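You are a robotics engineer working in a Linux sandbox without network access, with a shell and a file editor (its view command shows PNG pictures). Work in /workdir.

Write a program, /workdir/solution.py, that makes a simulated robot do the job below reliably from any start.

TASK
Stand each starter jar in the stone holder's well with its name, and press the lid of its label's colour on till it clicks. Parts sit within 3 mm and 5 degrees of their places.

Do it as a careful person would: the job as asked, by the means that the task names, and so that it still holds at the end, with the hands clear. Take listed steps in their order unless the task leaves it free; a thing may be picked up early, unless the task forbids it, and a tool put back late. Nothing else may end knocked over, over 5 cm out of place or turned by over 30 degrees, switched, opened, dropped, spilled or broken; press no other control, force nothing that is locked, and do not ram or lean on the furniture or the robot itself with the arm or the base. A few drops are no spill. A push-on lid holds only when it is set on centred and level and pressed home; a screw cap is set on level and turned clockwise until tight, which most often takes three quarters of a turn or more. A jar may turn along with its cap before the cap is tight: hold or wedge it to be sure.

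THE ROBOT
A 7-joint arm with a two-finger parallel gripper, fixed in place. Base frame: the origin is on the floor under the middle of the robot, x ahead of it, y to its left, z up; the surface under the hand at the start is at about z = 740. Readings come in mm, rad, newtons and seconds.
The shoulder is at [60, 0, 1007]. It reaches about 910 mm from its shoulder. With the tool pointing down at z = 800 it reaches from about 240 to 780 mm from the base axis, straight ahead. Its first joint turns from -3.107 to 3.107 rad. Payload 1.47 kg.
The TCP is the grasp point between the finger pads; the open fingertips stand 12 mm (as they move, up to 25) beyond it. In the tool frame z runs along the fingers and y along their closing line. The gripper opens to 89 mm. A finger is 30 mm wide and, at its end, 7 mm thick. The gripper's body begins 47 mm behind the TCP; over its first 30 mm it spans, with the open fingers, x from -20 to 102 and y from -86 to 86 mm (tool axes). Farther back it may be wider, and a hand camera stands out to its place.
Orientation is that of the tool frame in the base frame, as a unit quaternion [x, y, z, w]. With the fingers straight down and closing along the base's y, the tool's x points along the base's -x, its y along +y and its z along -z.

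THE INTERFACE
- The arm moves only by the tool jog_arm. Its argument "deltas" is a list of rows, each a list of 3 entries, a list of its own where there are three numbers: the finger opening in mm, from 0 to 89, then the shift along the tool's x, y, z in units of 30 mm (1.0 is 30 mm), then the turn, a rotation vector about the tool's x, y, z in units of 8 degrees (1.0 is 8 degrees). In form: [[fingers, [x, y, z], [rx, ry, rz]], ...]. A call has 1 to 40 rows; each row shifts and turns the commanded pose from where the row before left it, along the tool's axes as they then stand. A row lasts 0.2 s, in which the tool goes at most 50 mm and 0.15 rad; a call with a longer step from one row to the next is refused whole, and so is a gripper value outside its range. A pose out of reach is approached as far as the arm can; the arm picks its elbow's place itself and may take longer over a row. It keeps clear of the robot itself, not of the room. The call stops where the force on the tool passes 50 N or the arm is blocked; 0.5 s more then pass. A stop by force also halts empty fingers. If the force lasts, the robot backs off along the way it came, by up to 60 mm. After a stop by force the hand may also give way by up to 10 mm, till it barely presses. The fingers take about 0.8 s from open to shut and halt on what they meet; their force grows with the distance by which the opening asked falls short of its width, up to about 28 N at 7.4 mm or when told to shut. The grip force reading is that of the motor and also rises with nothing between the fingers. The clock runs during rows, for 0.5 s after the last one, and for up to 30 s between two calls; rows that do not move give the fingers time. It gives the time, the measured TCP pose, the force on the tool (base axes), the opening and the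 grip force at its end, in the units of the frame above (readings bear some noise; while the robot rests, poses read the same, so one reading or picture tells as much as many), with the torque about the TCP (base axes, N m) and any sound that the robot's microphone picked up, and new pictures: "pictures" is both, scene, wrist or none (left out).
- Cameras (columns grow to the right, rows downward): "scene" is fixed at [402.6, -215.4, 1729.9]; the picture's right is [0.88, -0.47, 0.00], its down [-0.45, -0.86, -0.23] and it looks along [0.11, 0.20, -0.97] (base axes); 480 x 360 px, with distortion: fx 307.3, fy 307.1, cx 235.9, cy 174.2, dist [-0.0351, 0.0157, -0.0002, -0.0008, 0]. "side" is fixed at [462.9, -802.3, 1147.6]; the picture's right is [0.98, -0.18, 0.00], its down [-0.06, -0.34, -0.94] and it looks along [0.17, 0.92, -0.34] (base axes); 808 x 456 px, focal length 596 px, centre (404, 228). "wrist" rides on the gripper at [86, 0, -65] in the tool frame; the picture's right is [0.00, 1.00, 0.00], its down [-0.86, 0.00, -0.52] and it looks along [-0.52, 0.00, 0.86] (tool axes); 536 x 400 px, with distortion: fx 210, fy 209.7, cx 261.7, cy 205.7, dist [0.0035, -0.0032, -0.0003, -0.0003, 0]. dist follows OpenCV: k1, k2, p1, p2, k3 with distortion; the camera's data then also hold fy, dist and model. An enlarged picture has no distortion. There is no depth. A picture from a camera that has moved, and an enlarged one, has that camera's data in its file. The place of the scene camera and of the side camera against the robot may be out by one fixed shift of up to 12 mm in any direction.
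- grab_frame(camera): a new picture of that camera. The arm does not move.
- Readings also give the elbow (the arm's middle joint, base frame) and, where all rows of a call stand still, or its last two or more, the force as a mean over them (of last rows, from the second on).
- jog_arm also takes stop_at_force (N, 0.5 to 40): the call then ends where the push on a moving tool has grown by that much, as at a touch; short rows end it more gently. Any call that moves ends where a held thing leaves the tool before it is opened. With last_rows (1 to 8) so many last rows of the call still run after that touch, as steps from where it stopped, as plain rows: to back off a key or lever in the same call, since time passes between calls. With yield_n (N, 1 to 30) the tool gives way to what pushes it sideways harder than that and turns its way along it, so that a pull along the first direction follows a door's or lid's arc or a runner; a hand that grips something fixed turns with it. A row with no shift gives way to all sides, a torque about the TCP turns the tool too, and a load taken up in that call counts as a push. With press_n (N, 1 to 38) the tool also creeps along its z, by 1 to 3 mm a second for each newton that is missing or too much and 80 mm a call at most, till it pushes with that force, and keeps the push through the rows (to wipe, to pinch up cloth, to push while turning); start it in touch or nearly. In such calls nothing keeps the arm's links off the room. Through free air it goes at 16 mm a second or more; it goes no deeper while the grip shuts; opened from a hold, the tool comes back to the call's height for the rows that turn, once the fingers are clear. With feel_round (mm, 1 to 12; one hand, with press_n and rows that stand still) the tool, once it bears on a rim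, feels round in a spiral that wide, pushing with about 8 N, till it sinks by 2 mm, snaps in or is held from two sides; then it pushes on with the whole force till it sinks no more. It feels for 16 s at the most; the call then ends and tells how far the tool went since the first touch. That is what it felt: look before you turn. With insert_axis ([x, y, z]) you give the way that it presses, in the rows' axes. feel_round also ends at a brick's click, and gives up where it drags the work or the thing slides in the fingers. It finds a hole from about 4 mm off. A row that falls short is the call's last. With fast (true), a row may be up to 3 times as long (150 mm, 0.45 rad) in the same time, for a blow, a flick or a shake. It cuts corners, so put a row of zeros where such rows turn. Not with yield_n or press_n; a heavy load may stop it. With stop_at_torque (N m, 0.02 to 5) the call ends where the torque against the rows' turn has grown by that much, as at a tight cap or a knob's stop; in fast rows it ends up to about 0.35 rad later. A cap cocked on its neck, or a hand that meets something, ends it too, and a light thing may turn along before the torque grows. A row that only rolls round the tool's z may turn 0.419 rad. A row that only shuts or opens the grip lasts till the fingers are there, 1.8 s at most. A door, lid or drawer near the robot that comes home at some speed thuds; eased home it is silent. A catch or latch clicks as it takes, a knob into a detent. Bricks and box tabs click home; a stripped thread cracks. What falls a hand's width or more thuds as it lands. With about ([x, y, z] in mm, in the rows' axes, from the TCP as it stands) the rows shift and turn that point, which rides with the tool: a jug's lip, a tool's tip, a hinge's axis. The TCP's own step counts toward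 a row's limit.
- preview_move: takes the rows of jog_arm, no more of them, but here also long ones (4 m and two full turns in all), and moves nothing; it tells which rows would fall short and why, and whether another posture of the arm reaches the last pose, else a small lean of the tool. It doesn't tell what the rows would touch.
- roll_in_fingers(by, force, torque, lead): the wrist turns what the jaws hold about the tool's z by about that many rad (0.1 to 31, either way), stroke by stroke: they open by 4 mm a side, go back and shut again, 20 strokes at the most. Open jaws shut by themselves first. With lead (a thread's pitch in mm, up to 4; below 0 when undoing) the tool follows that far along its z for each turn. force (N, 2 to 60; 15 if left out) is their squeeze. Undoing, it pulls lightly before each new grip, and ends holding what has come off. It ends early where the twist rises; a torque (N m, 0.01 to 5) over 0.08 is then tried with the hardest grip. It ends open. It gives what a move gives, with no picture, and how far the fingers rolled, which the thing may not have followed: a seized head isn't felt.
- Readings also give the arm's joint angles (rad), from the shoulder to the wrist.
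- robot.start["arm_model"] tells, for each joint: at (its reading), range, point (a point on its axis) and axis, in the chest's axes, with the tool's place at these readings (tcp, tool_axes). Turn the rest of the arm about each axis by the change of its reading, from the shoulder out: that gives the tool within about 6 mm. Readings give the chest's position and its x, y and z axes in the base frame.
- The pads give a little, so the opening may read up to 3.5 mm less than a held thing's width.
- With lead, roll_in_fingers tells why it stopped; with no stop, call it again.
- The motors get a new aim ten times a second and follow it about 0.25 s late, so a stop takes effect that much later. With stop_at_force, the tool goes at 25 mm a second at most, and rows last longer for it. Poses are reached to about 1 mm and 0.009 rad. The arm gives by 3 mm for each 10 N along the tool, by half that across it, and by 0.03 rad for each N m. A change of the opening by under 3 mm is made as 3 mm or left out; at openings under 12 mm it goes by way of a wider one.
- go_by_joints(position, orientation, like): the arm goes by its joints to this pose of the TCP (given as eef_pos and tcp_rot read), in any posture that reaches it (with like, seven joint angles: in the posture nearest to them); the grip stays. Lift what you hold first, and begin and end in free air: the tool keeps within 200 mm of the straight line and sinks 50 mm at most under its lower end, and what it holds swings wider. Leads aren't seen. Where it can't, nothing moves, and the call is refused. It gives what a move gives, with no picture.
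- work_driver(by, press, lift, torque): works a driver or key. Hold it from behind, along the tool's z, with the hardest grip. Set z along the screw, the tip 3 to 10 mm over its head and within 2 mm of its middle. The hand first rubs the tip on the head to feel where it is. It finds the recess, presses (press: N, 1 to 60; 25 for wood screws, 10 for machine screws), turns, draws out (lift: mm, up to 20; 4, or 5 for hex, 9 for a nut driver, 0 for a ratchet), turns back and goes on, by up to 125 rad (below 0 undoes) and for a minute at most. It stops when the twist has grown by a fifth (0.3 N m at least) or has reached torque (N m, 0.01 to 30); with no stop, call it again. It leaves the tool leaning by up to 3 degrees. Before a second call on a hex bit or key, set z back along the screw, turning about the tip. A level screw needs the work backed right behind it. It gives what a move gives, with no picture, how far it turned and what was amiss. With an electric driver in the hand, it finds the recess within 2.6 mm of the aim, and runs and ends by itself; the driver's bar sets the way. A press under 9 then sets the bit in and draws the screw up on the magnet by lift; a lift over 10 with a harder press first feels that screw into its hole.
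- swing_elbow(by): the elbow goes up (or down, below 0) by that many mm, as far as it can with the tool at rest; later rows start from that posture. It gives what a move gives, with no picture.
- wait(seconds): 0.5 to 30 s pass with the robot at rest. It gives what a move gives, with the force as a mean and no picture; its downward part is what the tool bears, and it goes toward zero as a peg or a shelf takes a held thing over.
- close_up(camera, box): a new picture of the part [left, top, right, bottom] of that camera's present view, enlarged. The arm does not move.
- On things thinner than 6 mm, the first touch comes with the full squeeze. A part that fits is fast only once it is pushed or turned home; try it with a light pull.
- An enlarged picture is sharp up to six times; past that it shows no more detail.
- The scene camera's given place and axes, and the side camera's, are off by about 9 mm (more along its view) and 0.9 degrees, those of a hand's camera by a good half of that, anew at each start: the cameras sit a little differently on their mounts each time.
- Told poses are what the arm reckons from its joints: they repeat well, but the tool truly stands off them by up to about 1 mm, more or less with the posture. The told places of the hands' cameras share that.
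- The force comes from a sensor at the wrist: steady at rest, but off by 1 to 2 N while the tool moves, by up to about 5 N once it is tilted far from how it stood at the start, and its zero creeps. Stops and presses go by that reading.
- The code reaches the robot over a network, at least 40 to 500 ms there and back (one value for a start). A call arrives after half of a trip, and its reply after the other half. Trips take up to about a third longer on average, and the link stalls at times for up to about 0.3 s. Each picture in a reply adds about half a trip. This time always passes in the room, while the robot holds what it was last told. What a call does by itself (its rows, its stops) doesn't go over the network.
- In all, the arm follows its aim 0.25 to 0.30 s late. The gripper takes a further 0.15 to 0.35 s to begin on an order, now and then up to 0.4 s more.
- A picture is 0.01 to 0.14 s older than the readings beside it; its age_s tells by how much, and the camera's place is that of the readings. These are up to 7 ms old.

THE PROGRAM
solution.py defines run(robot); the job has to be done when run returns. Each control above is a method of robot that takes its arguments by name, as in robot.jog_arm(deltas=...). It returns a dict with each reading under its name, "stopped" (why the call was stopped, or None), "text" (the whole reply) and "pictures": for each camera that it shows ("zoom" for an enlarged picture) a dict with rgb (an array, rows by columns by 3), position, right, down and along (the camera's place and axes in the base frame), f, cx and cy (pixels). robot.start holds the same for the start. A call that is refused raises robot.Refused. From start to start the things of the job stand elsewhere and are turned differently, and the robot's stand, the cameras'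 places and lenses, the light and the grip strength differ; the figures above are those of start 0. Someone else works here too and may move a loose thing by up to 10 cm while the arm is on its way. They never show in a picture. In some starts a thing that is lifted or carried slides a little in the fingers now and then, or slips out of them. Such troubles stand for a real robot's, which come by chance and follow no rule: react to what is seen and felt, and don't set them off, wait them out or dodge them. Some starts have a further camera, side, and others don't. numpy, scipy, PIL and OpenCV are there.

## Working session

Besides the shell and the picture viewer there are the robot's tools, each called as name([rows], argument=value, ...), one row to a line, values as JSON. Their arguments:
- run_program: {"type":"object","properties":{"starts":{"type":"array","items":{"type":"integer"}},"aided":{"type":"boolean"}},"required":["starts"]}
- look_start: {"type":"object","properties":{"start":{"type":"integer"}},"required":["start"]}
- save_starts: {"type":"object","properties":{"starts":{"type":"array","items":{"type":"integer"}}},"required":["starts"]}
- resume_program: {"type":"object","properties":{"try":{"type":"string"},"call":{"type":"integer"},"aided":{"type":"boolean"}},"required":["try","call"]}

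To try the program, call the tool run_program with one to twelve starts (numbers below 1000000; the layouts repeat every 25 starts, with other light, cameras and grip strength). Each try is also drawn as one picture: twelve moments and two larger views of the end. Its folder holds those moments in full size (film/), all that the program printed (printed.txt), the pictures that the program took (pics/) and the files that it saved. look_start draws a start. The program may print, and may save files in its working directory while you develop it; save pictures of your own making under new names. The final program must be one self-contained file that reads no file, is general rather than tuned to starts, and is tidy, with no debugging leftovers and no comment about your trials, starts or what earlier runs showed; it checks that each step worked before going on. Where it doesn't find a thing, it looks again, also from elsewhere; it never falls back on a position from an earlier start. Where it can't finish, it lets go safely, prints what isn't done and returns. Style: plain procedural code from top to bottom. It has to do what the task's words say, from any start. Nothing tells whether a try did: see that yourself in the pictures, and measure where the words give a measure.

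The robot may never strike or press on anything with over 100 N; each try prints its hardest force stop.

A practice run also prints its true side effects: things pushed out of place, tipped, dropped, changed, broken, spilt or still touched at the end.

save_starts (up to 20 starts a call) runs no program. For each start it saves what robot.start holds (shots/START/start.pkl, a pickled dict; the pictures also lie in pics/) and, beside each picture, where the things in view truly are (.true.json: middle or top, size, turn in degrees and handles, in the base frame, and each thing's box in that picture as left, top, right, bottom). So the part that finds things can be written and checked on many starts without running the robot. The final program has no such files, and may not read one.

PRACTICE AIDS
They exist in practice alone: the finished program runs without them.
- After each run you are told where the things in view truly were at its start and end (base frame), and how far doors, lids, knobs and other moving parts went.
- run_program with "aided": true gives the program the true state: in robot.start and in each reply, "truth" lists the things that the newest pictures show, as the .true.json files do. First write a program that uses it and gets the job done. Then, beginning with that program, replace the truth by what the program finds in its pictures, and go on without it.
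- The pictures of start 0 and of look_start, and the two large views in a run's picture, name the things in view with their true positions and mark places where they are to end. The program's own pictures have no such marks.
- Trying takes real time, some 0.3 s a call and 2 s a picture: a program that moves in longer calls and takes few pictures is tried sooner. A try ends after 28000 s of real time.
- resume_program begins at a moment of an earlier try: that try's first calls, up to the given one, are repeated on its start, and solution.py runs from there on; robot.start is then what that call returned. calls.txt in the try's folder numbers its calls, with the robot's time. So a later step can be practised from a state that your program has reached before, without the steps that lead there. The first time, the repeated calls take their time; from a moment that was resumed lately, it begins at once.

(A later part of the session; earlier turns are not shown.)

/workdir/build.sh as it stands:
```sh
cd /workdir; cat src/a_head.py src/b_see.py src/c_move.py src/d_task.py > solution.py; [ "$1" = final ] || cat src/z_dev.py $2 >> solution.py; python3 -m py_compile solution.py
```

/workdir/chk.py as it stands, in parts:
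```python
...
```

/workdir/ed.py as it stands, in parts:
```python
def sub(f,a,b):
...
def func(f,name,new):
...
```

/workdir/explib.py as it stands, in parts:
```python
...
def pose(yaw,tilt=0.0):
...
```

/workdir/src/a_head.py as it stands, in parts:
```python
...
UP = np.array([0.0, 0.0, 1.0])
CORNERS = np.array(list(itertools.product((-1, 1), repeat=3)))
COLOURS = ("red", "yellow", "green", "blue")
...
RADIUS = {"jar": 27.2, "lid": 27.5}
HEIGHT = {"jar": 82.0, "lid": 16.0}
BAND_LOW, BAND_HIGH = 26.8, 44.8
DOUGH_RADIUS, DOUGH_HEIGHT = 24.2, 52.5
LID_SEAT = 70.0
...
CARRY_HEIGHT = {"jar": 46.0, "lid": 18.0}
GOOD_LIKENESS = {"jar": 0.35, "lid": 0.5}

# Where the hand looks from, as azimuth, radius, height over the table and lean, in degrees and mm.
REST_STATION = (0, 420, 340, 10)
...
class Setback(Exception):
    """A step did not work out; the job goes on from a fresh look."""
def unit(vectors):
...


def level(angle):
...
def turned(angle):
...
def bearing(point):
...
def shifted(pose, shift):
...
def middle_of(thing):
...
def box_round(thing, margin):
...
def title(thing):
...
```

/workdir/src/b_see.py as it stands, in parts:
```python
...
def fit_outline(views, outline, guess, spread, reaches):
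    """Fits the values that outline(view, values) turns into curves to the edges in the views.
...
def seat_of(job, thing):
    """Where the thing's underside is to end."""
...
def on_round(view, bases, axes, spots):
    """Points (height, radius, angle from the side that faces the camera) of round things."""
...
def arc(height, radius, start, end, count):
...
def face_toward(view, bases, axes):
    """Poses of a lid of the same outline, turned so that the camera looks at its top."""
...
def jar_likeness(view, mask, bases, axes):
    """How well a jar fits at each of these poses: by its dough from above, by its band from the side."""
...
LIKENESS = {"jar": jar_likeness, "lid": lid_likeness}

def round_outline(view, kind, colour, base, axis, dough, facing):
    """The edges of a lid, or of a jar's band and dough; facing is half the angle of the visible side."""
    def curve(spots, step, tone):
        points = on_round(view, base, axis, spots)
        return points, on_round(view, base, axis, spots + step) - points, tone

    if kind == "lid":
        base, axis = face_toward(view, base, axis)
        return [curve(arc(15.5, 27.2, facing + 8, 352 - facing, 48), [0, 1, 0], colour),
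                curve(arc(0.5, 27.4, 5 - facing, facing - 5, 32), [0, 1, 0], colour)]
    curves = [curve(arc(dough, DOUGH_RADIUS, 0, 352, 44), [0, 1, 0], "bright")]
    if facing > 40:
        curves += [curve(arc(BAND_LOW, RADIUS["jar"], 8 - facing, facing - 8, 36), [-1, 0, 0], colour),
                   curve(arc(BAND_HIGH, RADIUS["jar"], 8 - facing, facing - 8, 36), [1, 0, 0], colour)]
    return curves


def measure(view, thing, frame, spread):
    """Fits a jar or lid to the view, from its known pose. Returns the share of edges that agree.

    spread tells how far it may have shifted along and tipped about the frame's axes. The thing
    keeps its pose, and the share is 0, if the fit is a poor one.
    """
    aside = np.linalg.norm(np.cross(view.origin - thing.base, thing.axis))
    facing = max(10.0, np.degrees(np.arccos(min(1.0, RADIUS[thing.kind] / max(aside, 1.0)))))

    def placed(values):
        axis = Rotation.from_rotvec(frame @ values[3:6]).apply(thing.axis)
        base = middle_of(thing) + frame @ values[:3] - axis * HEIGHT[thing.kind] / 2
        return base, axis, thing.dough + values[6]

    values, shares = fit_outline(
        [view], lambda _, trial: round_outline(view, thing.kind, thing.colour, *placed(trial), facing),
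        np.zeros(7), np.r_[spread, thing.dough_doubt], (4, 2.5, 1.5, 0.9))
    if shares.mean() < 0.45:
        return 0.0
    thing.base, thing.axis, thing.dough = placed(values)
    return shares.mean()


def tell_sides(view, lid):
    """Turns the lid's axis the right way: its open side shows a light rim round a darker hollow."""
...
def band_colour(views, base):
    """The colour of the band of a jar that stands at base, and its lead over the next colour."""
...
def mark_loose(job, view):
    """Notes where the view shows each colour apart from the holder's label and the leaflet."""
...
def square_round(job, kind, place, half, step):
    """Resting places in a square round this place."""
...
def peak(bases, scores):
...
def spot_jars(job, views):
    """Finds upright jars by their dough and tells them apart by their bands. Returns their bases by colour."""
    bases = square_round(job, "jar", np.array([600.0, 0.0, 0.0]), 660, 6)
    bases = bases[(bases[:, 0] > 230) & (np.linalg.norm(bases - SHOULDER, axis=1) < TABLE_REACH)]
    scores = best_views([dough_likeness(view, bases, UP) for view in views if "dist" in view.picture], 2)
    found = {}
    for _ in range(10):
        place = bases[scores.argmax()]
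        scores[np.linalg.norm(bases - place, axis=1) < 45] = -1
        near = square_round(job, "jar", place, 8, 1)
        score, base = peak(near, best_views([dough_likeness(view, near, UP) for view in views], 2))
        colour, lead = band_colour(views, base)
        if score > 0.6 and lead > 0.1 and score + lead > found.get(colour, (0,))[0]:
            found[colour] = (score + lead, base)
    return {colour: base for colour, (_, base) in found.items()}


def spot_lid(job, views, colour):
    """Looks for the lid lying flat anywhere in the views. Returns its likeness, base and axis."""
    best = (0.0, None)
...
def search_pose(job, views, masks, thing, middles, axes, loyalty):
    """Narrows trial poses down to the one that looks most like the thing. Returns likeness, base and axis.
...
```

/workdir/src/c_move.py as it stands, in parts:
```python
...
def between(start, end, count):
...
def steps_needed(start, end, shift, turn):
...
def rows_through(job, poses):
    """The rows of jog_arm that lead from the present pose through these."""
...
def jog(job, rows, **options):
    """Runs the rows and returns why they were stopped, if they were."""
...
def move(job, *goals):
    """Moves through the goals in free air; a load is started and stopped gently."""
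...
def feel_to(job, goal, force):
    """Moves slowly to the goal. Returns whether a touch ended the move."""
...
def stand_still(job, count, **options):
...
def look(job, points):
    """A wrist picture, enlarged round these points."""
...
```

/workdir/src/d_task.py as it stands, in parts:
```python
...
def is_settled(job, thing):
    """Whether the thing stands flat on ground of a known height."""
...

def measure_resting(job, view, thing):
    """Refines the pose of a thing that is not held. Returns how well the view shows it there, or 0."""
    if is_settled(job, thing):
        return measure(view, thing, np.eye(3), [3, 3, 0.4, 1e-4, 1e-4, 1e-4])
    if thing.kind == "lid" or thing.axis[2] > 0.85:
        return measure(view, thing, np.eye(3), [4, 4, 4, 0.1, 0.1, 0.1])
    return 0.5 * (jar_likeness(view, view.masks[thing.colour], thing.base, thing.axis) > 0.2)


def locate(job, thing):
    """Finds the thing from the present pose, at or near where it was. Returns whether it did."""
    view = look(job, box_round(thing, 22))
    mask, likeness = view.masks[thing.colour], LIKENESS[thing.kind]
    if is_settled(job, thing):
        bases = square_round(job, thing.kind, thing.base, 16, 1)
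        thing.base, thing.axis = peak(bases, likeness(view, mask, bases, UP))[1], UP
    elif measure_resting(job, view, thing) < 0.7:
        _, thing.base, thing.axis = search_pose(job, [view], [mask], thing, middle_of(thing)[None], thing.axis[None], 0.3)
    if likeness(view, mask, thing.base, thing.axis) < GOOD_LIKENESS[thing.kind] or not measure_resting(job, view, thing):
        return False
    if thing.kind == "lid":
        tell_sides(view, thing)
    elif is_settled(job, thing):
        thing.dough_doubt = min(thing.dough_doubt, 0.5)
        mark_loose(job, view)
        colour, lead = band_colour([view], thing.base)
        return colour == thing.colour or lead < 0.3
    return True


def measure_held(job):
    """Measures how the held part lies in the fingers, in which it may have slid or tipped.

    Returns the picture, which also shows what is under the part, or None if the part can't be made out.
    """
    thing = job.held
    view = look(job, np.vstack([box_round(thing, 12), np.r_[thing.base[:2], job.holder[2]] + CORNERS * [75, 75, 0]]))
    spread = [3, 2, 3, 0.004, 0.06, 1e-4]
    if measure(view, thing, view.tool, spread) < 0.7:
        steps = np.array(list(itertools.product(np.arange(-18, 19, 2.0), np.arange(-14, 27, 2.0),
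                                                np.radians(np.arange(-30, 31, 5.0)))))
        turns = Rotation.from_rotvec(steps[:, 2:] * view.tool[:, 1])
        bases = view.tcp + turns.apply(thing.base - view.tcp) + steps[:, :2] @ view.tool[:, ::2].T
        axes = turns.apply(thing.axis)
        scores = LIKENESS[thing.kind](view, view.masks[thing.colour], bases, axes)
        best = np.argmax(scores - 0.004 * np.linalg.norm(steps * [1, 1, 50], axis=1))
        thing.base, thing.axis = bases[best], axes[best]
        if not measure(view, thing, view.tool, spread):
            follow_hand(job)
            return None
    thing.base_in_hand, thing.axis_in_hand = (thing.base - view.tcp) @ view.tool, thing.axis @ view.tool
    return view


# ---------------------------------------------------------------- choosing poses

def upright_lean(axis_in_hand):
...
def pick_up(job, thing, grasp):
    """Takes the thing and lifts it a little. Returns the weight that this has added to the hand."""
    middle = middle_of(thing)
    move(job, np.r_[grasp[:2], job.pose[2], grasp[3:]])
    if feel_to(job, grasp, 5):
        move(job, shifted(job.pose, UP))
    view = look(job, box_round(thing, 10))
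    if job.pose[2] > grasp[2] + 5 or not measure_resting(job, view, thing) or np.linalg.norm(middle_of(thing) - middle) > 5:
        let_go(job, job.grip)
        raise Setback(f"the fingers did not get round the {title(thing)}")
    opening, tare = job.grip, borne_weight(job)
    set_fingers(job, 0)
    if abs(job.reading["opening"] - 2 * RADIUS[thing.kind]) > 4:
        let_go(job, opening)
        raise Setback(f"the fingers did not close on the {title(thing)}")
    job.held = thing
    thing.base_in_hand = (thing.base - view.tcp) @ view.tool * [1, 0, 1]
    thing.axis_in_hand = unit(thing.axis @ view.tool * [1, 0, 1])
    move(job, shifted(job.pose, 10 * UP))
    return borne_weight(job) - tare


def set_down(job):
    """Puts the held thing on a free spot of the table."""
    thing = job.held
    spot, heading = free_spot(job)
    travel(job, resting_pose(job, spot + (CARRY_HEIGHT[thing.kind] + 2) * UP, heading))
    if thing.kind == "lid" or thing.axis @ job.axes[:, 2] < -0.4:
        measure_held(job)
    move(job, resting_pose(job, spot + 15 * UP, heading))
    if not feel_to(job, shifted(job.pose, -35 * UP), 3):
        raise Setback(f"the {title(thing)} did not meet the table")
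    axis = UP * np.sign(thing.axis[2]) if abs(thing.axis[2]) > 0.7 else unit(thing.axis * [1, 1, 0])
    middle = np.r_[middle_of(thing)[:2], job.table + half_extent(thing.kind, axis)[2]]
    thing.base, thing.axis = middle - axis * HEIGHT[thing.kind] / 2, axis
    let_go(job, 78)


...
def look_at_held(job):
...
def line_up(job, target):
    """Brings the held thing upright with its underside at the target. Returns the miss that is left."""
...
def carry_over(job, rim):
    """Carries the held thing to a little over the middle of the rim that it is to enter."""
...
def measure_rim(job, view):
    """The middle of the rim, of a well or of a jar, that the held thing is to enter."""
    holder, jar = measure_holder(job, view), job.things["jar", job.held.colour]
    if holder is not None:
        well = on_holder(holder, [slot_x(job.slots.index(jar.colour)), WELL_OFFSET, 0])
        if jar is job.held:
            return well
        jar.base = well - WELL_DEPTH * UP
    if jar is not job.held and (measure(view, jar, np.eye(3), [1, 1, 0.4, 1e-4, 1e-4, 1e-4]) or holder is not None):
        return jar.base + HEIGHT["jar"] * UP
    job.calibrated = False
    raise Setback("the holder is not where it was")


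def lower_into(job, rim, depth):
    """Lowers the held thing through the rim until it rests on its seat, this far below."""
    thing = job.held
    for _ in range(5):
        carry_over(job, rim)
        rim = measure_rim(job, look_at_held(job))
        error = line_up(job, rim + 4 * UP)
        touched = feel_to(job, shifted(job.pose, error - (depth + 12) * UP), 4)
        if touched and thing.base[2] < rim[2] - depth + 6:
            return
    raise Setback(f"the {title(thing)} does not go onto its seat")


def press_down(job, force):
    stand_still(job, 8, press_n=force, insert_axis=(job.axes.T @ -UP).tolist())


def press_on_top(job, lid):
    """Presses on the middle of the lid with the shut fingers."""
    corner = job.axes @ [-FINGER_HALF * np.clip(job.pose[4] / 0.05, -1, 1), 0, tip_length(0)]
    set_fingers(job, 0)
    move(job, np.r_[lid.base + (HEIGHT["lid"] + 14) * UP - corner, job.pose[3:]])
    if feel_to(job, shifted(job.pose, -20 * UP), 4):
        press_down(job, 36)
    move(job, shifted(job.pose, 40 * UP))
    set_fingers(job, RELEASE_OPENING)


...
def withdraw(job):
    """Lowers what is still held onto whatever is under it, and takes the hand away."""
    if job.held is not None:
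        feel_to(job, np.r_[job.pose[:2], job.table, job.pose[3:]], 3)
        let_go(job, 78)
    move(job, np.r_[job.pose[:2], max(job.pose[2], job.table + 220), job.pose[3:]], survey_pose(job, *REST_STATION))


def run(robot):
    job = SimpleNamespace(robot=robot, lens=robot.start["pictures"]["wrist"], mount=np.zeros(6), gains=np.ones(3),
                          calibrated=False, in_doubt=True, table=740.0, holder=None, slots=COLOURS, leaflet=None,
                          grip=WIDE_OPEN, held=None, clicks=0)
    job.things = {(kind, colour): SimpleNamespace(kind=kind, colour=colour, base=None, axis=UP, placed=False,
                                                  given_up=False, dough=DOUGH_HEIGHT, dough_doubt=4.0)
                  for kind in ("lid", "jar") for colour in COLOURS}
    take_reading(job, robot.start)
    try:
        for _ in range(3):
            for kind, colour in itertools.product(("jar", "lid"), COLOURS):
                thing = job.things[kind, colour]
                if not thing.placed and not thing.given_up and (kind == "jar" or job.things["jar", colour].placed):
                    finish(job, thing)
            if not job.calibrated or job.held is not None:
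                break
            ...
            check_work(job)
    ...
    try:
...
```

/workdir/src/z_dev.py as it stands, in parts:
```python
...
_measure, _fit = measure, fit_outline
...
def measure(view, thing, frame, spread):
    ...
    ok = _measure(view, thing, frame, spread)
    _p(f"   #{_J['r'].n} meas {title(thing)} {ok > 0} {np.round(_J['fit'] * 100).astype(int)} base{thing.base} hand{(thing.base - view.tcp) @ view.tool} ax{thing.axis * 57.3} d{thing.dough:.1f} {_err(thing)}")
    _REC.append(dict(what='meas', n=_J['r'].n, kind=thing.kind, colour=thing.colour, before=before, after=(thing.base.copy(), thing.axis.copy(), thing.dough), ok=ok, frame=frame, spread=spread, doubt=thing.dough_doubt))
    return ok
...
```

View /workdir/pics/a.png

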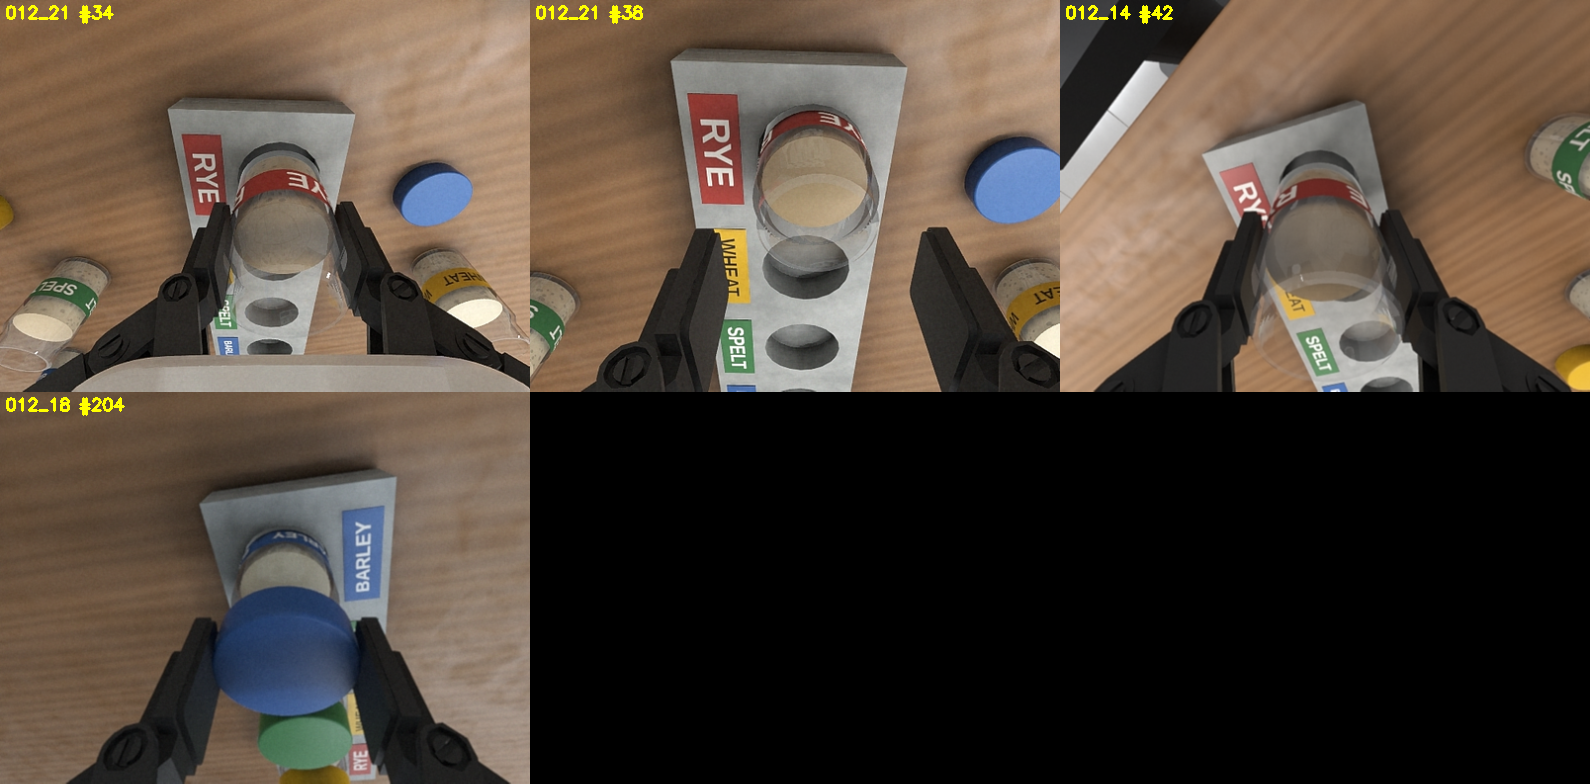

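```bash
cd /workdir && cat > p4.py <<'EOF'
from ed import *
sub('a_head.py', 'GOOD_LIKENESS = {"jar": 0.35, "lid": 0.5}\n', 'GOOD_LIKENESS = {"jar": 0.35, "lid": 0.5}\nSURE_SHARE = {"jar": 0.58, "lid": 0.7}\n')
sub('a_head.py', 'DOUGH_RADIUS, DOUGH_HEIGHT = 24.2, 52.5', 'DOUGH_RADIUS, DOUGH_HEIGHT = 24.2, 52.0')
func('b_see.py', 'round_outline', '''def round_outline(view, kind, colour, base, axis, trim, facing):
    """The edges of a lid, or of a jar's band and dough; facing is half the angle of the visible side.

    trim adds to a lid's radius or to the height of a jar's dough.
    """
    def curve(spots, step, tone):
        points = on_round(view, base, axis, spots)
        return points, on_round(view, base, axis, spots + step) - points, tone

    if kind == "lid":
        base, axis = face_toward(view, base, axis)
        return [curve(arc(15.5, 27.0 + trim, facing + 8, 352 - facing, 48), [0, 1, 0], colour),
                curve(arc(0.5, 27.2 + trim, 5 - facing, facing - 5, 32), [0, 1, 0], colour)]
    curves = [curve(arc(DOUGH_HEIGHT + trim, DOUGH_RADIUS, 0, 352, 44), [0, 1, 0], "bright")]
    if facing > 40:
        curves += [curve(arc(BAND_LOW, RADIUS["jar"], 8 - facing, facing - 8, 36), [-1, 0, 0], colour),
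                   curve(arc(BAND_HIGH, RADIUS["jar"], 8 - facing, facing - 8, 36), [1, 0, 0], colour)]
    return curves
''')
func('b_see.py', 'measure', '''def measure(view, thing, frame, shift, tip=(0, 0, 0), trim=0):
    """Fits a jar or lid to the view, from its known pose. Returns the share of edges that agree.

    shift and tip tell how far it may be off along and about the frame's axes, trim how far its
    trim may be. The thing keeps its pose, and the share is 0, if the fit is a poor one.
    """
    aside = np.linalg.norm(np.cross(view.origin - thing.base, thing.axis))
    facing = max(10.0, np.degrees(np.arccos(min(1.0, RADIUS[thing.kind] / max(aside, 1.0)))))

    def placed(values):
        axis = Rotation.from_rotvec(frame @ values[3:6]).apply(thing.axis)
        base = middle_of(thing) + frame @ values[:3] - axis * HEIGHT[thing.kind] / 2
        return base, axis, thing.trim + values[6]

    values, shares = fit_outline(
        [view], lambda _, trial: round_outline(view, thing.kind, thing.colour, *placed(trial), facing),
        np.zeros(7), np.maximum(np.r_[shift, tip, trim], 1e-4), (4, 2.5, 1.5, 0.9))
    if shares.mean() < 0.45:
        return 0.0
    thing.base, thing.axis, thing.trim = placed(values)
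    return shares.mean()
''')
sub('b_see.py', '''            found[colour] = (score + lead, base)
''', '''            found[colour] = (score + lead, base)
    for seat in (seat_of(job, job.things["jar", colour]) for colour in COLOURS):
        colour, lead = band_colour(views, seat)
        if lead > 0.3:
            found.setdefault(colour, (lead, seat))
''')
func('d_task.py', 'measure_resting', '''def measure_resting(job, view, thing):
    """Refines the pose of a thing that is not held. Returns how well the view shows it there, or 0."""
    if is_settled(job, thing):
        thing.base[2] += ground_gap(job, thing)
        return measure(view, thing, np.eye(3), (3, 3, 0.1), trim=2.0 if thing.kind == "jar" else 0.3)
    if thing.kind == "lid" or thing.axis[2] > 0.85:
        return measure(view, thing, np.eye(3), (4, 4, 4), (0.1, 0.1, 0.1))
    return 0.5 * (jar_likeness(view, view.masks[thing.colour], thing.base, thing.axis) > 0.2)
''')
sub('d_task.py', '''        thing.base[2] += ground_gap(job, thing)
''', '')
func('d_task.py', 'locate', '''def locate(job, thing):
    """Finds the thing from the present pose, at or near where it was. Returns whether it did."""
    view = look(job, box_round(thing, 22))
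    mask, settled = view.masks[thing.colour], is_settled(job, thing)
    if measure_resting(job, view, thing) < SURE_SHARE[thing.kind]:
        if settled:
            bases = square_round(job, thing.kind, thing.base, 16, 1)
            score, thing.base, thing.axis = *peak(bases, LIKENESS[thing.kind](view, mask, bases, UP)), UP
        else:
            start = middle_of(thing)[None], thing.axis[None]
            score, thing.base, thing.axis = search_pose(job, [view], [mask], thing, *start, 0.3)
        if score < GOOD_LIKENESS[thing.kind] or not measure_resting(job, view, thing):
            return False
    if thing.kind == "lid":
        tell_sides(view, thing)
    elif settled:
        mark_loose(job, view)
        colour, lead = band_colour([view], thing.base)
        return colour == thing.colour or lead < 0.3
    return True
''')
func('d_task.py', 'measure_held', '''def measure_held(job):
    """Measures how the held part lies in the fingers, in which it may have slid or tipped.

    Returns the picture, which also shows what is under the part, or None if the part can't be made out.
    """
    thing = job.held
    under = np.r_[thing.base[:2], job.holder[2]] + CORNERS * [75, 75, 0]
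    view = look(job, np.vstack([box_round(thing, 12), under]))
    doubts = view.tool, (3, 2, 3), (0.004, 0.06, 0)
    agreed = measure(view, thing, *doubts)
    if agreed < SURE_SHARE[thing.kind]:
        steps = np.array(list(itertools.product(np.arange(-18, 19, 2.0), np.arange(-14, 27, 2.0),
                                                np.radians(np.arange(-30, 31, 5.0)))))
        turns = Rotation.from_rotvec(steps[:, 2:] * view.tool[:, 1])
        bases = view.tcp + turns.apply(thing.base - view.tcp) + steps[:, :2] @ view.tool[:, ::2].T
        axes = turns.apply(thing.axis)
        scores = LIKENESS[thing.kind](view, view.masks[thing.colour], bases, axes)
        best = np.argmax(scores - 0.004 * np.linalg.norm(steps * [1, 1, 50], axis=1))
        slid = SimpleNamespace(**vars(thing) | {"base": bases[best], "axis": axes[best]})
        if measure(view, slid, *doubts) > agreed:
            thing.base, thing.axis = slid.base, slid.axis
        elif not agreed:
            return None
    thing.base_in_hand, thing.axis_in_hand = (thing.base - view.tcp) @ view.tool, thing.axis @ view.tool
    return view
''')
sub('d_task.py', 'measure(view, jar, np.eye(3), [1, 1, 0.4, 1e-4, 1e-4, 1e-4])', 'measure(view, jar, np.eye(3), (1, 1, 0.2), trim=0.5)')
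sub('d_task.py', 'given_up=False, dough=DOUGH_HEIGHT, dough_doubt=4.0)', 'given_up=False, trim=0.0)')
func('c_move.py', 'feel_to', '''def feel_to(job, force, *goals):
    """Moves slowly through the goals. Returns whether a touch of this force ended the move."""
    legs = [between(a, b, steps_needed(a, b, 4, 0.02))[1:] for a, b in zip((job.pose, *goals), goals)]
    return jog(job, rows_through(job, np.vstack(legs)), stop_at_force=force) is not None
''')
sub('d_task.py', 'feel_to(job, grasp, 5)', 'feel_to(job, 5, grasp)')
sub('d_task.py', 'feel_to(job, shifted(job.pose, -35 * UP), 3)', 'feel_to(job, 3, shifted(job.pose, -35 * UP))')
sub('d_task.py', 'if feel_to(job, shifted(job.pose, -20 * UP), 4):', 'if feel_to(job, 4, shifted(job.pose, -20 * UP)):')
sub('d_task.py', '        feel_to(job, shifted(job.pose, -20 * UP), 4)', '        feel_to(job, 4, shifted(job.pose, -20 * UP))')
sub('d_task.py', 'feel_to(job, np.r_[job.pose[:2], job.table, job.pose[3:]], 3)', 'feel_to(job, 3, np.r_[job.pose[:2], job.table, job.pose[3:]])')
func('d_task.py', 'lower_into', '''def lower_into(job, rim, depth):
    """Lowers the held thing through the rim until it rests on its seat, this far below.

    If it meets the rim, it is lifted, measured again and tried a little to one side or the other.
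    """
    thing = job.held
    for offset in SEATING_OFFSETS:
        carry_over(job, rim)
        rim = measure_rim(job, look_at_held(job))
        miss = line_up(job, rim + 4 * UP + turned(job.pose[3]) @ np.r_[offset, 0])
        over = shifted(job.pose, miss - UP)
        if feel_to(job, 4, over, shifted(over, -(depth + 12) * UP)) and thing.base[2] < rim[2] - depth + 6:
            return
    raise Setback(f"the {title(thing)} does not go onto its seat")
''')
sub('a_head.py', 'SURE_SHARE = {"jar": 0.58, "lid": 0.7}\n', 'SURE_SHARE = {"jar": 0.58, "lid": 0.7}\nSEATING_OFFSETS = ((0, 0), (0, 0), (-0.8, 0), (0.8, 0), (0, 0.8), (0, -0.8), (-1.6, 0), (1.6, 0))\n')
func('d_task.py', 'press_down', '''def press_down(job, force):
    """Presses straight down: the aim lies a little toward the robot, since the arm gives outward."""
    aim = unit(-UP - 0.25 * level(bearing(job.pose)))
    stand_still(job, 8, press_n=force, insert_axis=(job.axes.T @ aim).tolist())
''')
sub('z_dev.py', '''def measure(view, thing, frame, spread):
    before = (thing.base.copy(), thing.axis.copy(), thing.dough)
    ok = _measure(view, thing, frame, spread)''', '''def measure(view, thing, *a, **k):
    before = (thing.base.copy(), thing.axis.copy(), thing.trim)
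    ok = _measure(view, thing, *a, **k)''')
sub('z_dev.py', 'd{thing.dough:.1f}', 'd{thing.trim:.2f}')
sub('z_dev.py', 'thing.axis.copy(), thing.dough), ok=ok, frame=frame, spread=spread, doubt=thing.dough_doubt))', 'thing.axis.copy(), thing.trim), ok=ok, a=a, k=k))')
EOF
python3 p4.py && sh build.sh dev && python3 chk.py; grep -n "feel_to\|dough" src/d_task.py
```

```text
undefined set()
unused set()
long [429, 439, 504, 747, 1184] 1421 lines
305:    if feel_to(job, 5, grasp):
331:    if not feel_to(job, 3, shifted(job.pose, -35 * UP)):
394:        if feel_to(job, 4, over, shifted(over, -(depth + 12) * UP)) and thing.base[2] < rim[2] - depth + 6:
410:    if feel_to(job, 4, shifted(job.pose, -20 * UP)):
462:        feel_to(job, 4, shifted(job.pose, -20 * UP))
510:        feel_to(job, 3, np.r_[job.pose[:2], job.table, job.pose[3:]])
```

run_program(starts=[18,20,21,14,22,13], aided=true)

```text
start 18: the program ran to its end; ended at 364 s after 220 calls; force stops 0; side effects: none; picture: runs/013_start18/film.png
truly, at the start (base frame, mm): jar holder middle [569.0, -124.0, 756.0], turned -3.0 degrees; rye starter jar middle [686.0, -374.0, 781.0], turned 138.0 degrees; wheat starter jar middle [594.0, -346.0, 781.0], turned -142.0 degrees; spelt starter jar middle [610.0, 36.0, 781.0], turned 48.0 degrees; barley starter jar middle [596.0, 209.0, 781.0], turned 82.0 degrees; red lid middle [430.0, 82.0, 748.0], turned 170.0 degrees; yellow lid middle [753.0, 65.0, 748.0], turned -13.0 degrees; green lid middle [499.0, -511.0, 748.0], turned 146.0 degrees; blue lid middle [496.0, -307.0, 748.0], turned 133.0 degrees
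truly, at the end (base frame, mm): jar holder middle [569.0, -124.0, 756.0], turned -3.0 degrees; rye starter jar middle [447.0, -105.0, 793.0], turned -165.0 degrees; wheat starter jar middle [529.0, -109.0, 793.0], turned -122.0 degrees; spelt starter jar middle [610.0, -114.0, 793.0], turned 33.0 degrees; barley starter jar middle [692.0, -118.0, 793.0], turned 50.0 degrees; red lid middle [447.0, -105.0, 830.0], turned 143.0 degrees; yellow lid middle [529.0, -109.0, 830.0], turned -30.0 degrees; green lid middle [610.0, -114.0, 830.0], turned 179.0 degrees; blue lid middle [692.0, -118.0, 830.0], turned 158.0 degrees
Looking again: the rye jar slipped out of the fingers.
All jars stand in their wells with their lids on.

start 20: the program ran to its end; ended at 348 s after 213 calls; force stops 0; side effects: none; picture: runs/013_start20/film.png
truly, at the start (base frame, mm): jar holder middle [714.0, -80.0, 756.0], turned 92.0 degrees; rye starter jar middle [501.0, -202.0, 781.0], turned -91.0 degrees; wheat starter jar middle [826.0, -390.0, 781.0], turned -32.0 degrees; spelt starter jar middle [622.0, 220.0, 781.0], turned 68.0 degrees; barley starter jar middle [603.0, 359.0, 781.0], turned 14.0 degrees; red lid middle [473.0, 34.0, 748.0], turned 114.0 degrees; yellow lid middle [470.0, 154.0, 748.0], turned 6.0 degrees; green lid middle [575.0, -118.0, 748.0], turned 116.0 degrees; blue lid middle [617.0, -423.0, 748.0], turned 20.0 degrees
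truly, at the end (base frame, mm): jar holder middle [714.0, -80.0, 756.0], turned 92.0 degrees; rye starter jar middle [706.0, -204.0, 793.0], turned -84.0 degrees; wheat starter jar middle [704.0, -122.0, 793.0], turned -11.0 degrees; spelt starter jar middle [701.0, -39.0, 793.0], turned -7.0 degrees; barley starter jar middle [698.0, 42.0, 793.0], turned 35.0 degrees; red lid middle [706.0, -204.0, 830.0], turned 51.0 degrees; yellow lid middle [704.0, -122.0, 830.0], turned -62.0 degrees; green lid middle [701.0, -39.0, 830.0], turned 115.0 degrees; blue lid middle [698.0, 42.0, 830.0], turned 111.0 degrees
Looking again: the barley jar is not where it was.
All jars stand in their wells with their lids on.

start 21: the program ran to its end; ended at 366 s after 221 calls; force stops 0; side effects: none; picture: runs/013_start21/film.png
truly, at the start (base frame, mm): jar holder middle [601.0, -173.0, 756.0], turned 159.0 degrees; rye starter jar middle [530.0, -471.0, 781.0], turned 6.0 degrees; wheat starter jar middle [535.0, -347.0, 781.0], turned -166.0 degrees; spelt starter jar middle [649.0, 16.0, 781.0], turned -53.0 degrees; barley starter jar middle [494.0, 175.0, 781.0], turned 126.0 degrees; red lid middle [731.0, 156.0, 748.0], turned 76.0 degrees; yellow lid middle [760.0, 40.0, 748.0], turned -147.0 degrees; green lid middle [793.0, -399.0, 748.0], turned 79.0 degrees; blue lid middle [639.0, -340.0, 748.0], turned 117.0 degrees
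truly, at the end (base frame, mm): jar holder middle [601.0, -173.0, 756.0], turned 159.0 degrees; rye starter jar middle [711.0, -229.0, 793.0], turned 32.0 degrees; wheat starter jar middle [634.0, -199.0, 793.0], turned -143.0 degrees; spelt starter jar middle [557.0, -169.0, 793.0], turned -73.0 degrees; barley starter jar middle [482.0, -140.0, 793.0], turned 83.0 degrees; red lid middle [711.0, -229.0, 830.0], turned 40.0 degrees; yellow lid middle [634.0, -199.0, 830.0], turned -166.0 degrees; green lid middle [557.0, -169.0, 830.0], turned 128.0 degrees; blue lid middle [482.0, -140.0, 830.0], turned 149.0 degrees
Looking again: the wheat jar is not where it was.
All jars stand in their wells with their lids on.

start 14: the program ran to its end; ended at 383 s after 263 calls; force stops 0; side effects: none; picture: runs/013_start14/film.png
truly, at the start (base frame, mm): jar holder middle [443.0, 22.0, 756.0], turned -26.0 degrees; rye starter jar middle [529.0, -164.0, 781.0], turned -108.0 degrees; wheat starter jar middle [681.0, -122.0, 781.0], turned 136.0 degrees; spelt starter jar middle [451.0, 240.0, 781.0], turned 137.0 degrees; barley starter jar middle [615.0, 204.0, 781.0], turned 84.0 degrees; red lid middle [741.0, 21.0, 748.0], turned -26.0 degrees; yellow lid middle [720.0, 151.0, 748.0], turned 10.0 degrees; green lid middle [704.0, -260.0, 748.0], turned 3.0 degrees; blue lid middle [848.0, -181.0, 748.0], turned 94.0 degrees
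truly, at the end (base frame, mm): jar holder middle [443.0, 22.0, 756.0], turned -26.0 degrees; rye starter jar middle [336.0, 86.0, 793.0], turned 48.0 degrees; wheat starter jar middle [412.0, 51.0, 793.0], turned 155.0 degrees; spelt starter jar middle [484.0, 15.0, 793.0], turned 104.0 degrees; barley starter jar middle [558.0, -22.0, 793.0], turned 61.0 degrees; red lid middle [336.0, 86.0, 830.0], turned 109.0 degrees; yellow lid middle [412.0, 51.0, 830.0], turned 4.0 degrees; green lid middle [484.0, 15.0, 830.0], turned 28.0 degrees; blue lid middle [558.0, -22.0, 830.0], turned 100.0 degrees
Looking again: the fingers did not get round the spelt jar.
All jars stand in their wells with their lids on.

start 22: the program ran to its end; ended at 304 s after 208 calls; force stops 0; side effects: none; picture: runs/013_start22/film.png
truly, at the start (base frame, mm): jar holder middle [643.0, -52.0, 756.0], turned -90.0 degrees; rye starter jar middle [765.0, -356.0, 781.0], turned -52.0 degrees; wheat starter jar middle [508.0, -125.0, 781.0], turned -47.0 degrees; spelt starter jar middle [610.0, 191.0, 781.0], turned 39.0 degrees; barley starter jar middle [512.0, 157.0, 781.0], turned 173.0 degrees; red lid middle [462.0, -1.0, 748.0], turned 137.0 degrees; yellow lid middle [790.0, 271.0, 748.0], turned 168.0 degrees; green lid middle [661.0, -380.0, 748.0], turned 71.0 degrees; blue lid middle [407.0, -253.0, 748.0], turned -169.0 degrees
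truly, at the end (base frame, mm): jar holder middle [643.0, -52.0, 756.0], turned -90.0 degrees; rye starter jar middle [655.0, 71.0, 793.0], turned -18.0 degrees; wheat starter jar middle [655.0, -12.0, 793.0], turned 17.0 degrees; spelt starter jar middle [654.0, -93.0, 793.0], turned -30.0 degrees; barley starter jar middle [654.0, -174.0, 793.0], turned 98.0 degrees; red lid middle [655.0, 71.0, 830.0], turned -167.0 degrees; yellow lid middle [655.0, -12.0, 830.0], turned -154.0 degrees; green lid middle [654.0, -93.0, 830.0], turned 43.0 degrees; blue lid middle [654.0, -174.0, 830.0], turned 171.0 degrees
All jars stand in their wells with their lids on.

start 13: the program ran to its end; ended at 398 s after 244 calls; force stops 0; side effects: none; picture: runs/013_start13/film.png
truly, at the start (base frame, mm): jar holder middle [680.0, -50.0, 756.0], turned -90.0 degrees; rye starter jar middle [770.0, -313.0, 781.0], turned 147.0 degrees; wheat starter jar middle [623.0, -407.0, 781.0], turned 104.0 degrees; spelt starter jar middle [687.0, 211.0, 781.0], turned 130.0 degrees; barley starter jar middle [651.0, 323.0, 781.0], turned -148.0 degrees; red lid middle [525.0, -57.0, 748.0], turned -105.0 degrees; yellow lid middle [792.0, 141.0, 748.0], turned -76.0 degrees; green lid middle [782.0, 33.0, 748.0], turned -174.0 degrees; blue lid middle [543.0, -224.0, 748.0], turned -14.0 degrees
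truly, at the end (base frame, mm): jar holder middle [680.0, -50.0, 756.0], turned -90.0 degrees; rye starter jar middle [691.0, 72.0, 793.0], turned 175.0 degrees; wheat starter jar middle [693.0, -9.0, 793.0], turned 88.0 degrees; spelt starter jar middle [693.0, -92.0, 793.0], turned 67.0 degrees; barley starter jar middle [691.0, -173.0, 793.0], turned 132.0 degrees; red lid middle [691.0, 72.0, 830.0], turned -44.0 degrees; yellow lid middle [693.0, -9.0, 830.0], turned -23.0 degrees; green lid middle [693.0, -92.0, 830.0], turned 110.0 degrees; blue lid middle [691.0, -173.0, 830.0], turned -45.0 degrees
Looking again: the fingers did not get round the yellow lid.
All jars stand in their wells with their lids on.
```

```bash
cd /workdir; python3 st.py 013; grep -H '!!' runs/013_*/dev.txt | cut -c10-200; grep -h "pres[23]" runs/013_*/dev.txt | sed 's/ q\[.*\]//' | cut -c1-120
```

```text
013_start13    j1(+0.0,+0.1) j1(-0.9,-0.6) j1(-0.1,+2.7) j1(-0.1,-2.2) l1(-0.7,+0.2) l3(-1.0,-0.2) l2(-1.5,+1.2) l6(-0.5,+3.9)
013_start14    j1(+0.5,-1.7) j2(-1.3,+0.7) j1(-0.7,-0.6) j1(-0.7,+0.4) l1(-1.4,+1.8) l3(-0.8,+1.0) l3(-1.1,+2.0) l0(-1.0,+1.4) l3(-0.7,+0.6)
013_start18    j0 j1(-0.4,+0.3) j1(-1.2,+0.7) j1(-0.2,-1.0) j1(-0.7,+0.4) l3(-0.9,+0.5) l1(-0.8,+0.5) l2(-0.5,+3.0) l1(-0.9,+0.8)
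013_start20    j1(-0.4,+0.5) j0(+0.6,-0.3) j1(-0.7,+0.3) j1(-0.5,+0.4) j1(-0.9,+0.9) l1(-0.8,+0.6) l1(-0.8,+0.8) l1(-0.7,+0.7) l2(-0.8,+0.8)
013_start21    j1(+0.4,-1.5) j1(-0.5,-1.4) j1(-0.5,-0.7) j1(-0.6,+0.4) l1(-1.0,+2.8) l1(-0.7,-3.3) l0(+0.0,+0.0) l1(-0.6,+4.6) l3(-1.2,+0.9)
013_start22    j1(+0.1,+0.3) j1(-0.1,+0.0) j1(+0.0,+0.0) j1(+0.6,+3.8) l2(-0.4,+0.4) l1(-0.3,-2.0) l2(-0.6,+0.8) l3(-0.7,+0.8)
lid [-0.8  0.8  0.8] [[-1.   0.2  0.2]
 [-0.5  1.2  2. ]]
jar [-0.4  0.6  0.3] [[-0.73 -0.16 -1.06]
 [ 0.15  1.2   0.7 ]]
start13/dev.txt:   !! #113 TRUTH yellow lid [792.0, 141.0, 748.0] -> [794.0, 193.0, 748.0] tilt 0
start14/dev.txt:   !! #62 TRUTH spelt starter jar [451.0, 240.0, 781.0] -> [433.0, 296.0, 781.0] tilt 0
start14/dev.txt:   !! #125 TRUTH red lid [741.0, 21.0, 748.0] -> [741.0, 19.0, 748.0] tilt 0
start14/dev.txt:   !! #143 TRUTH rye starter jar [338.0, 87.0, 793.0] -> [336.0, 86.0, 793.0] tilt 0
start18/dev.txt:   !! #84 TRUTH spelt starter jar [610.0, 36.0, 781.0] -> [610.0, 34.0, 781.0] tilt 0
start20/dev.txt:   !! #88 TRUTH barley starter jar [603.0, 359.0, 781.0] -> [587.0, 413.0, 781.0] tilt 0
start21/dev.txt:   !! #37 TRUTH wheat starter jar [535.0, -347.0, 781.0] -> [455.0, -303.0, 781.0] tilt 0
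#106 t196.9 jog8 pres25 p[691.3, 73.7, 844.8] F[-2.66, -1.15, 19.05] w54.5 heard: snap
#158 t282.2 jog8 pres25 p[691.9, -8.9, 847.3] F[-2.66, 1.07, 19.65] w54.5 heard: snap
#183 t322.2 jog8 pres25 p[692.8, -91.5, 846.4] F[-3.35, 0.72, 19.33] w54.5 heard: snap
#238 t387.1 jog8 pres25 p[690.7, -171.2, 849.1] F[-1.1, 1.52, 19.03] w54.5 heard: snap
#142 t214.6 jog8 pres25 p[338.1, 85.3, 839.8] F[-0.84, 0.05, 19.64] w54.5 heard: snap
#172 t257.8 jog8 pres25 p[410.3, 50.3, 835.6] F[-1.12, 0.27, 17.1] w54.5 
#178 t267.5 jog8 pres36 p[425.8, 51.4, 862.6] F[-5.8, -0.87, 30.24] w0.0 heard: snap
#208 t309.5 jog8 pres25 p[482.6, 14.4, 837.5] F[-1.42, 0.08, 18.11] w54.8 heard: snap
#257 t375.8 jog8 pres25 p[556.3, -22.1, 840.5] F[-2.24, -0.1, 19.22] w54.5 heard: snap
#144 t234.3 jog8 pres25 p[444.3, -103.5, 834.7] F[-0.83, -0.15, 16.67] w54.8 heard: snap
#162 t269.9 jog8 pres25 p[528.4, -108.6, 836.3] F[-1.08, -0.02, 16.91] w54.4 heard: snap
#192 t316.2 jog8 pres25 p[608.9, -113.4, 845.7] F[-3.78, 0.71, 19.37] w54.4 heard: snap
#214 t355.0 jog8 pres25 p[692.3, -118.0, 845.2] F[-2.53, 0.62, 19.09] w54.4 heard: snap
#141 t228.7 jog8 pres25 p[706.8, -206.0, 839.5] F[-0.26, 0.15, 15.46] w54.8 heard: snap
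#161 t265.3 jog8 pres25 p[704.1, -122.9, 845.1] F[-2.81, 0.9, 18.89] w54.4 heard: snap
#179 t293.9 jog8 pres25 p[701.5, -41.1, 845.4] F[-2.58, 1.06, 19.05] w54.4 heard: snap
#207 t337.6 jog8 pres25 p[698.2, 42.1, 844.6] F[-3.45, -1.07, 19.13] w54.4 heard: snap
#124 t209.1 jog8 pres25 p[709.9, -228.8, 844.7] F[-1.92, 0.98, 17.43] w54.5 heard: snap
#148 t247.6 jog8 pres25 p[632.4, -198.7, 841.0] F[-4.08, 1.81, 19.18] w54.5 heard: snap
#181 t308.7 jog8 pres25 p[558.9, -169.5, 845.1] F[-3.01, 1.66, 18.05] w54.8 heard: snap
#215 t356.0 jog8 pres25 p[483.6, -140.8, 845.1] F[-5.13, 3.02, 21.95] w54.5 heard: snap
#115 t178.0 jog8 pres25 p[653.5, 70.8, 836.6] F[-1.1, 0.4, 16.07] w54.9 heard: snap
#135 t210.9 jog8 pres25 p[653.9, -12.8, 847.6] F[-2.65, 0.64, 19.95] w54.9 heard: snap
#166 t251.7 jog8 pres25 p[653.6, -93.9, 844.4] F[-2.28, -0.1, 18.47] w54.3 heard: snap
#202 t294.8 jog8 pres25 p[653.7, -174.6, 836.8] F[-0.01, -0.24, 15.71] w54.9 heard: snap
```

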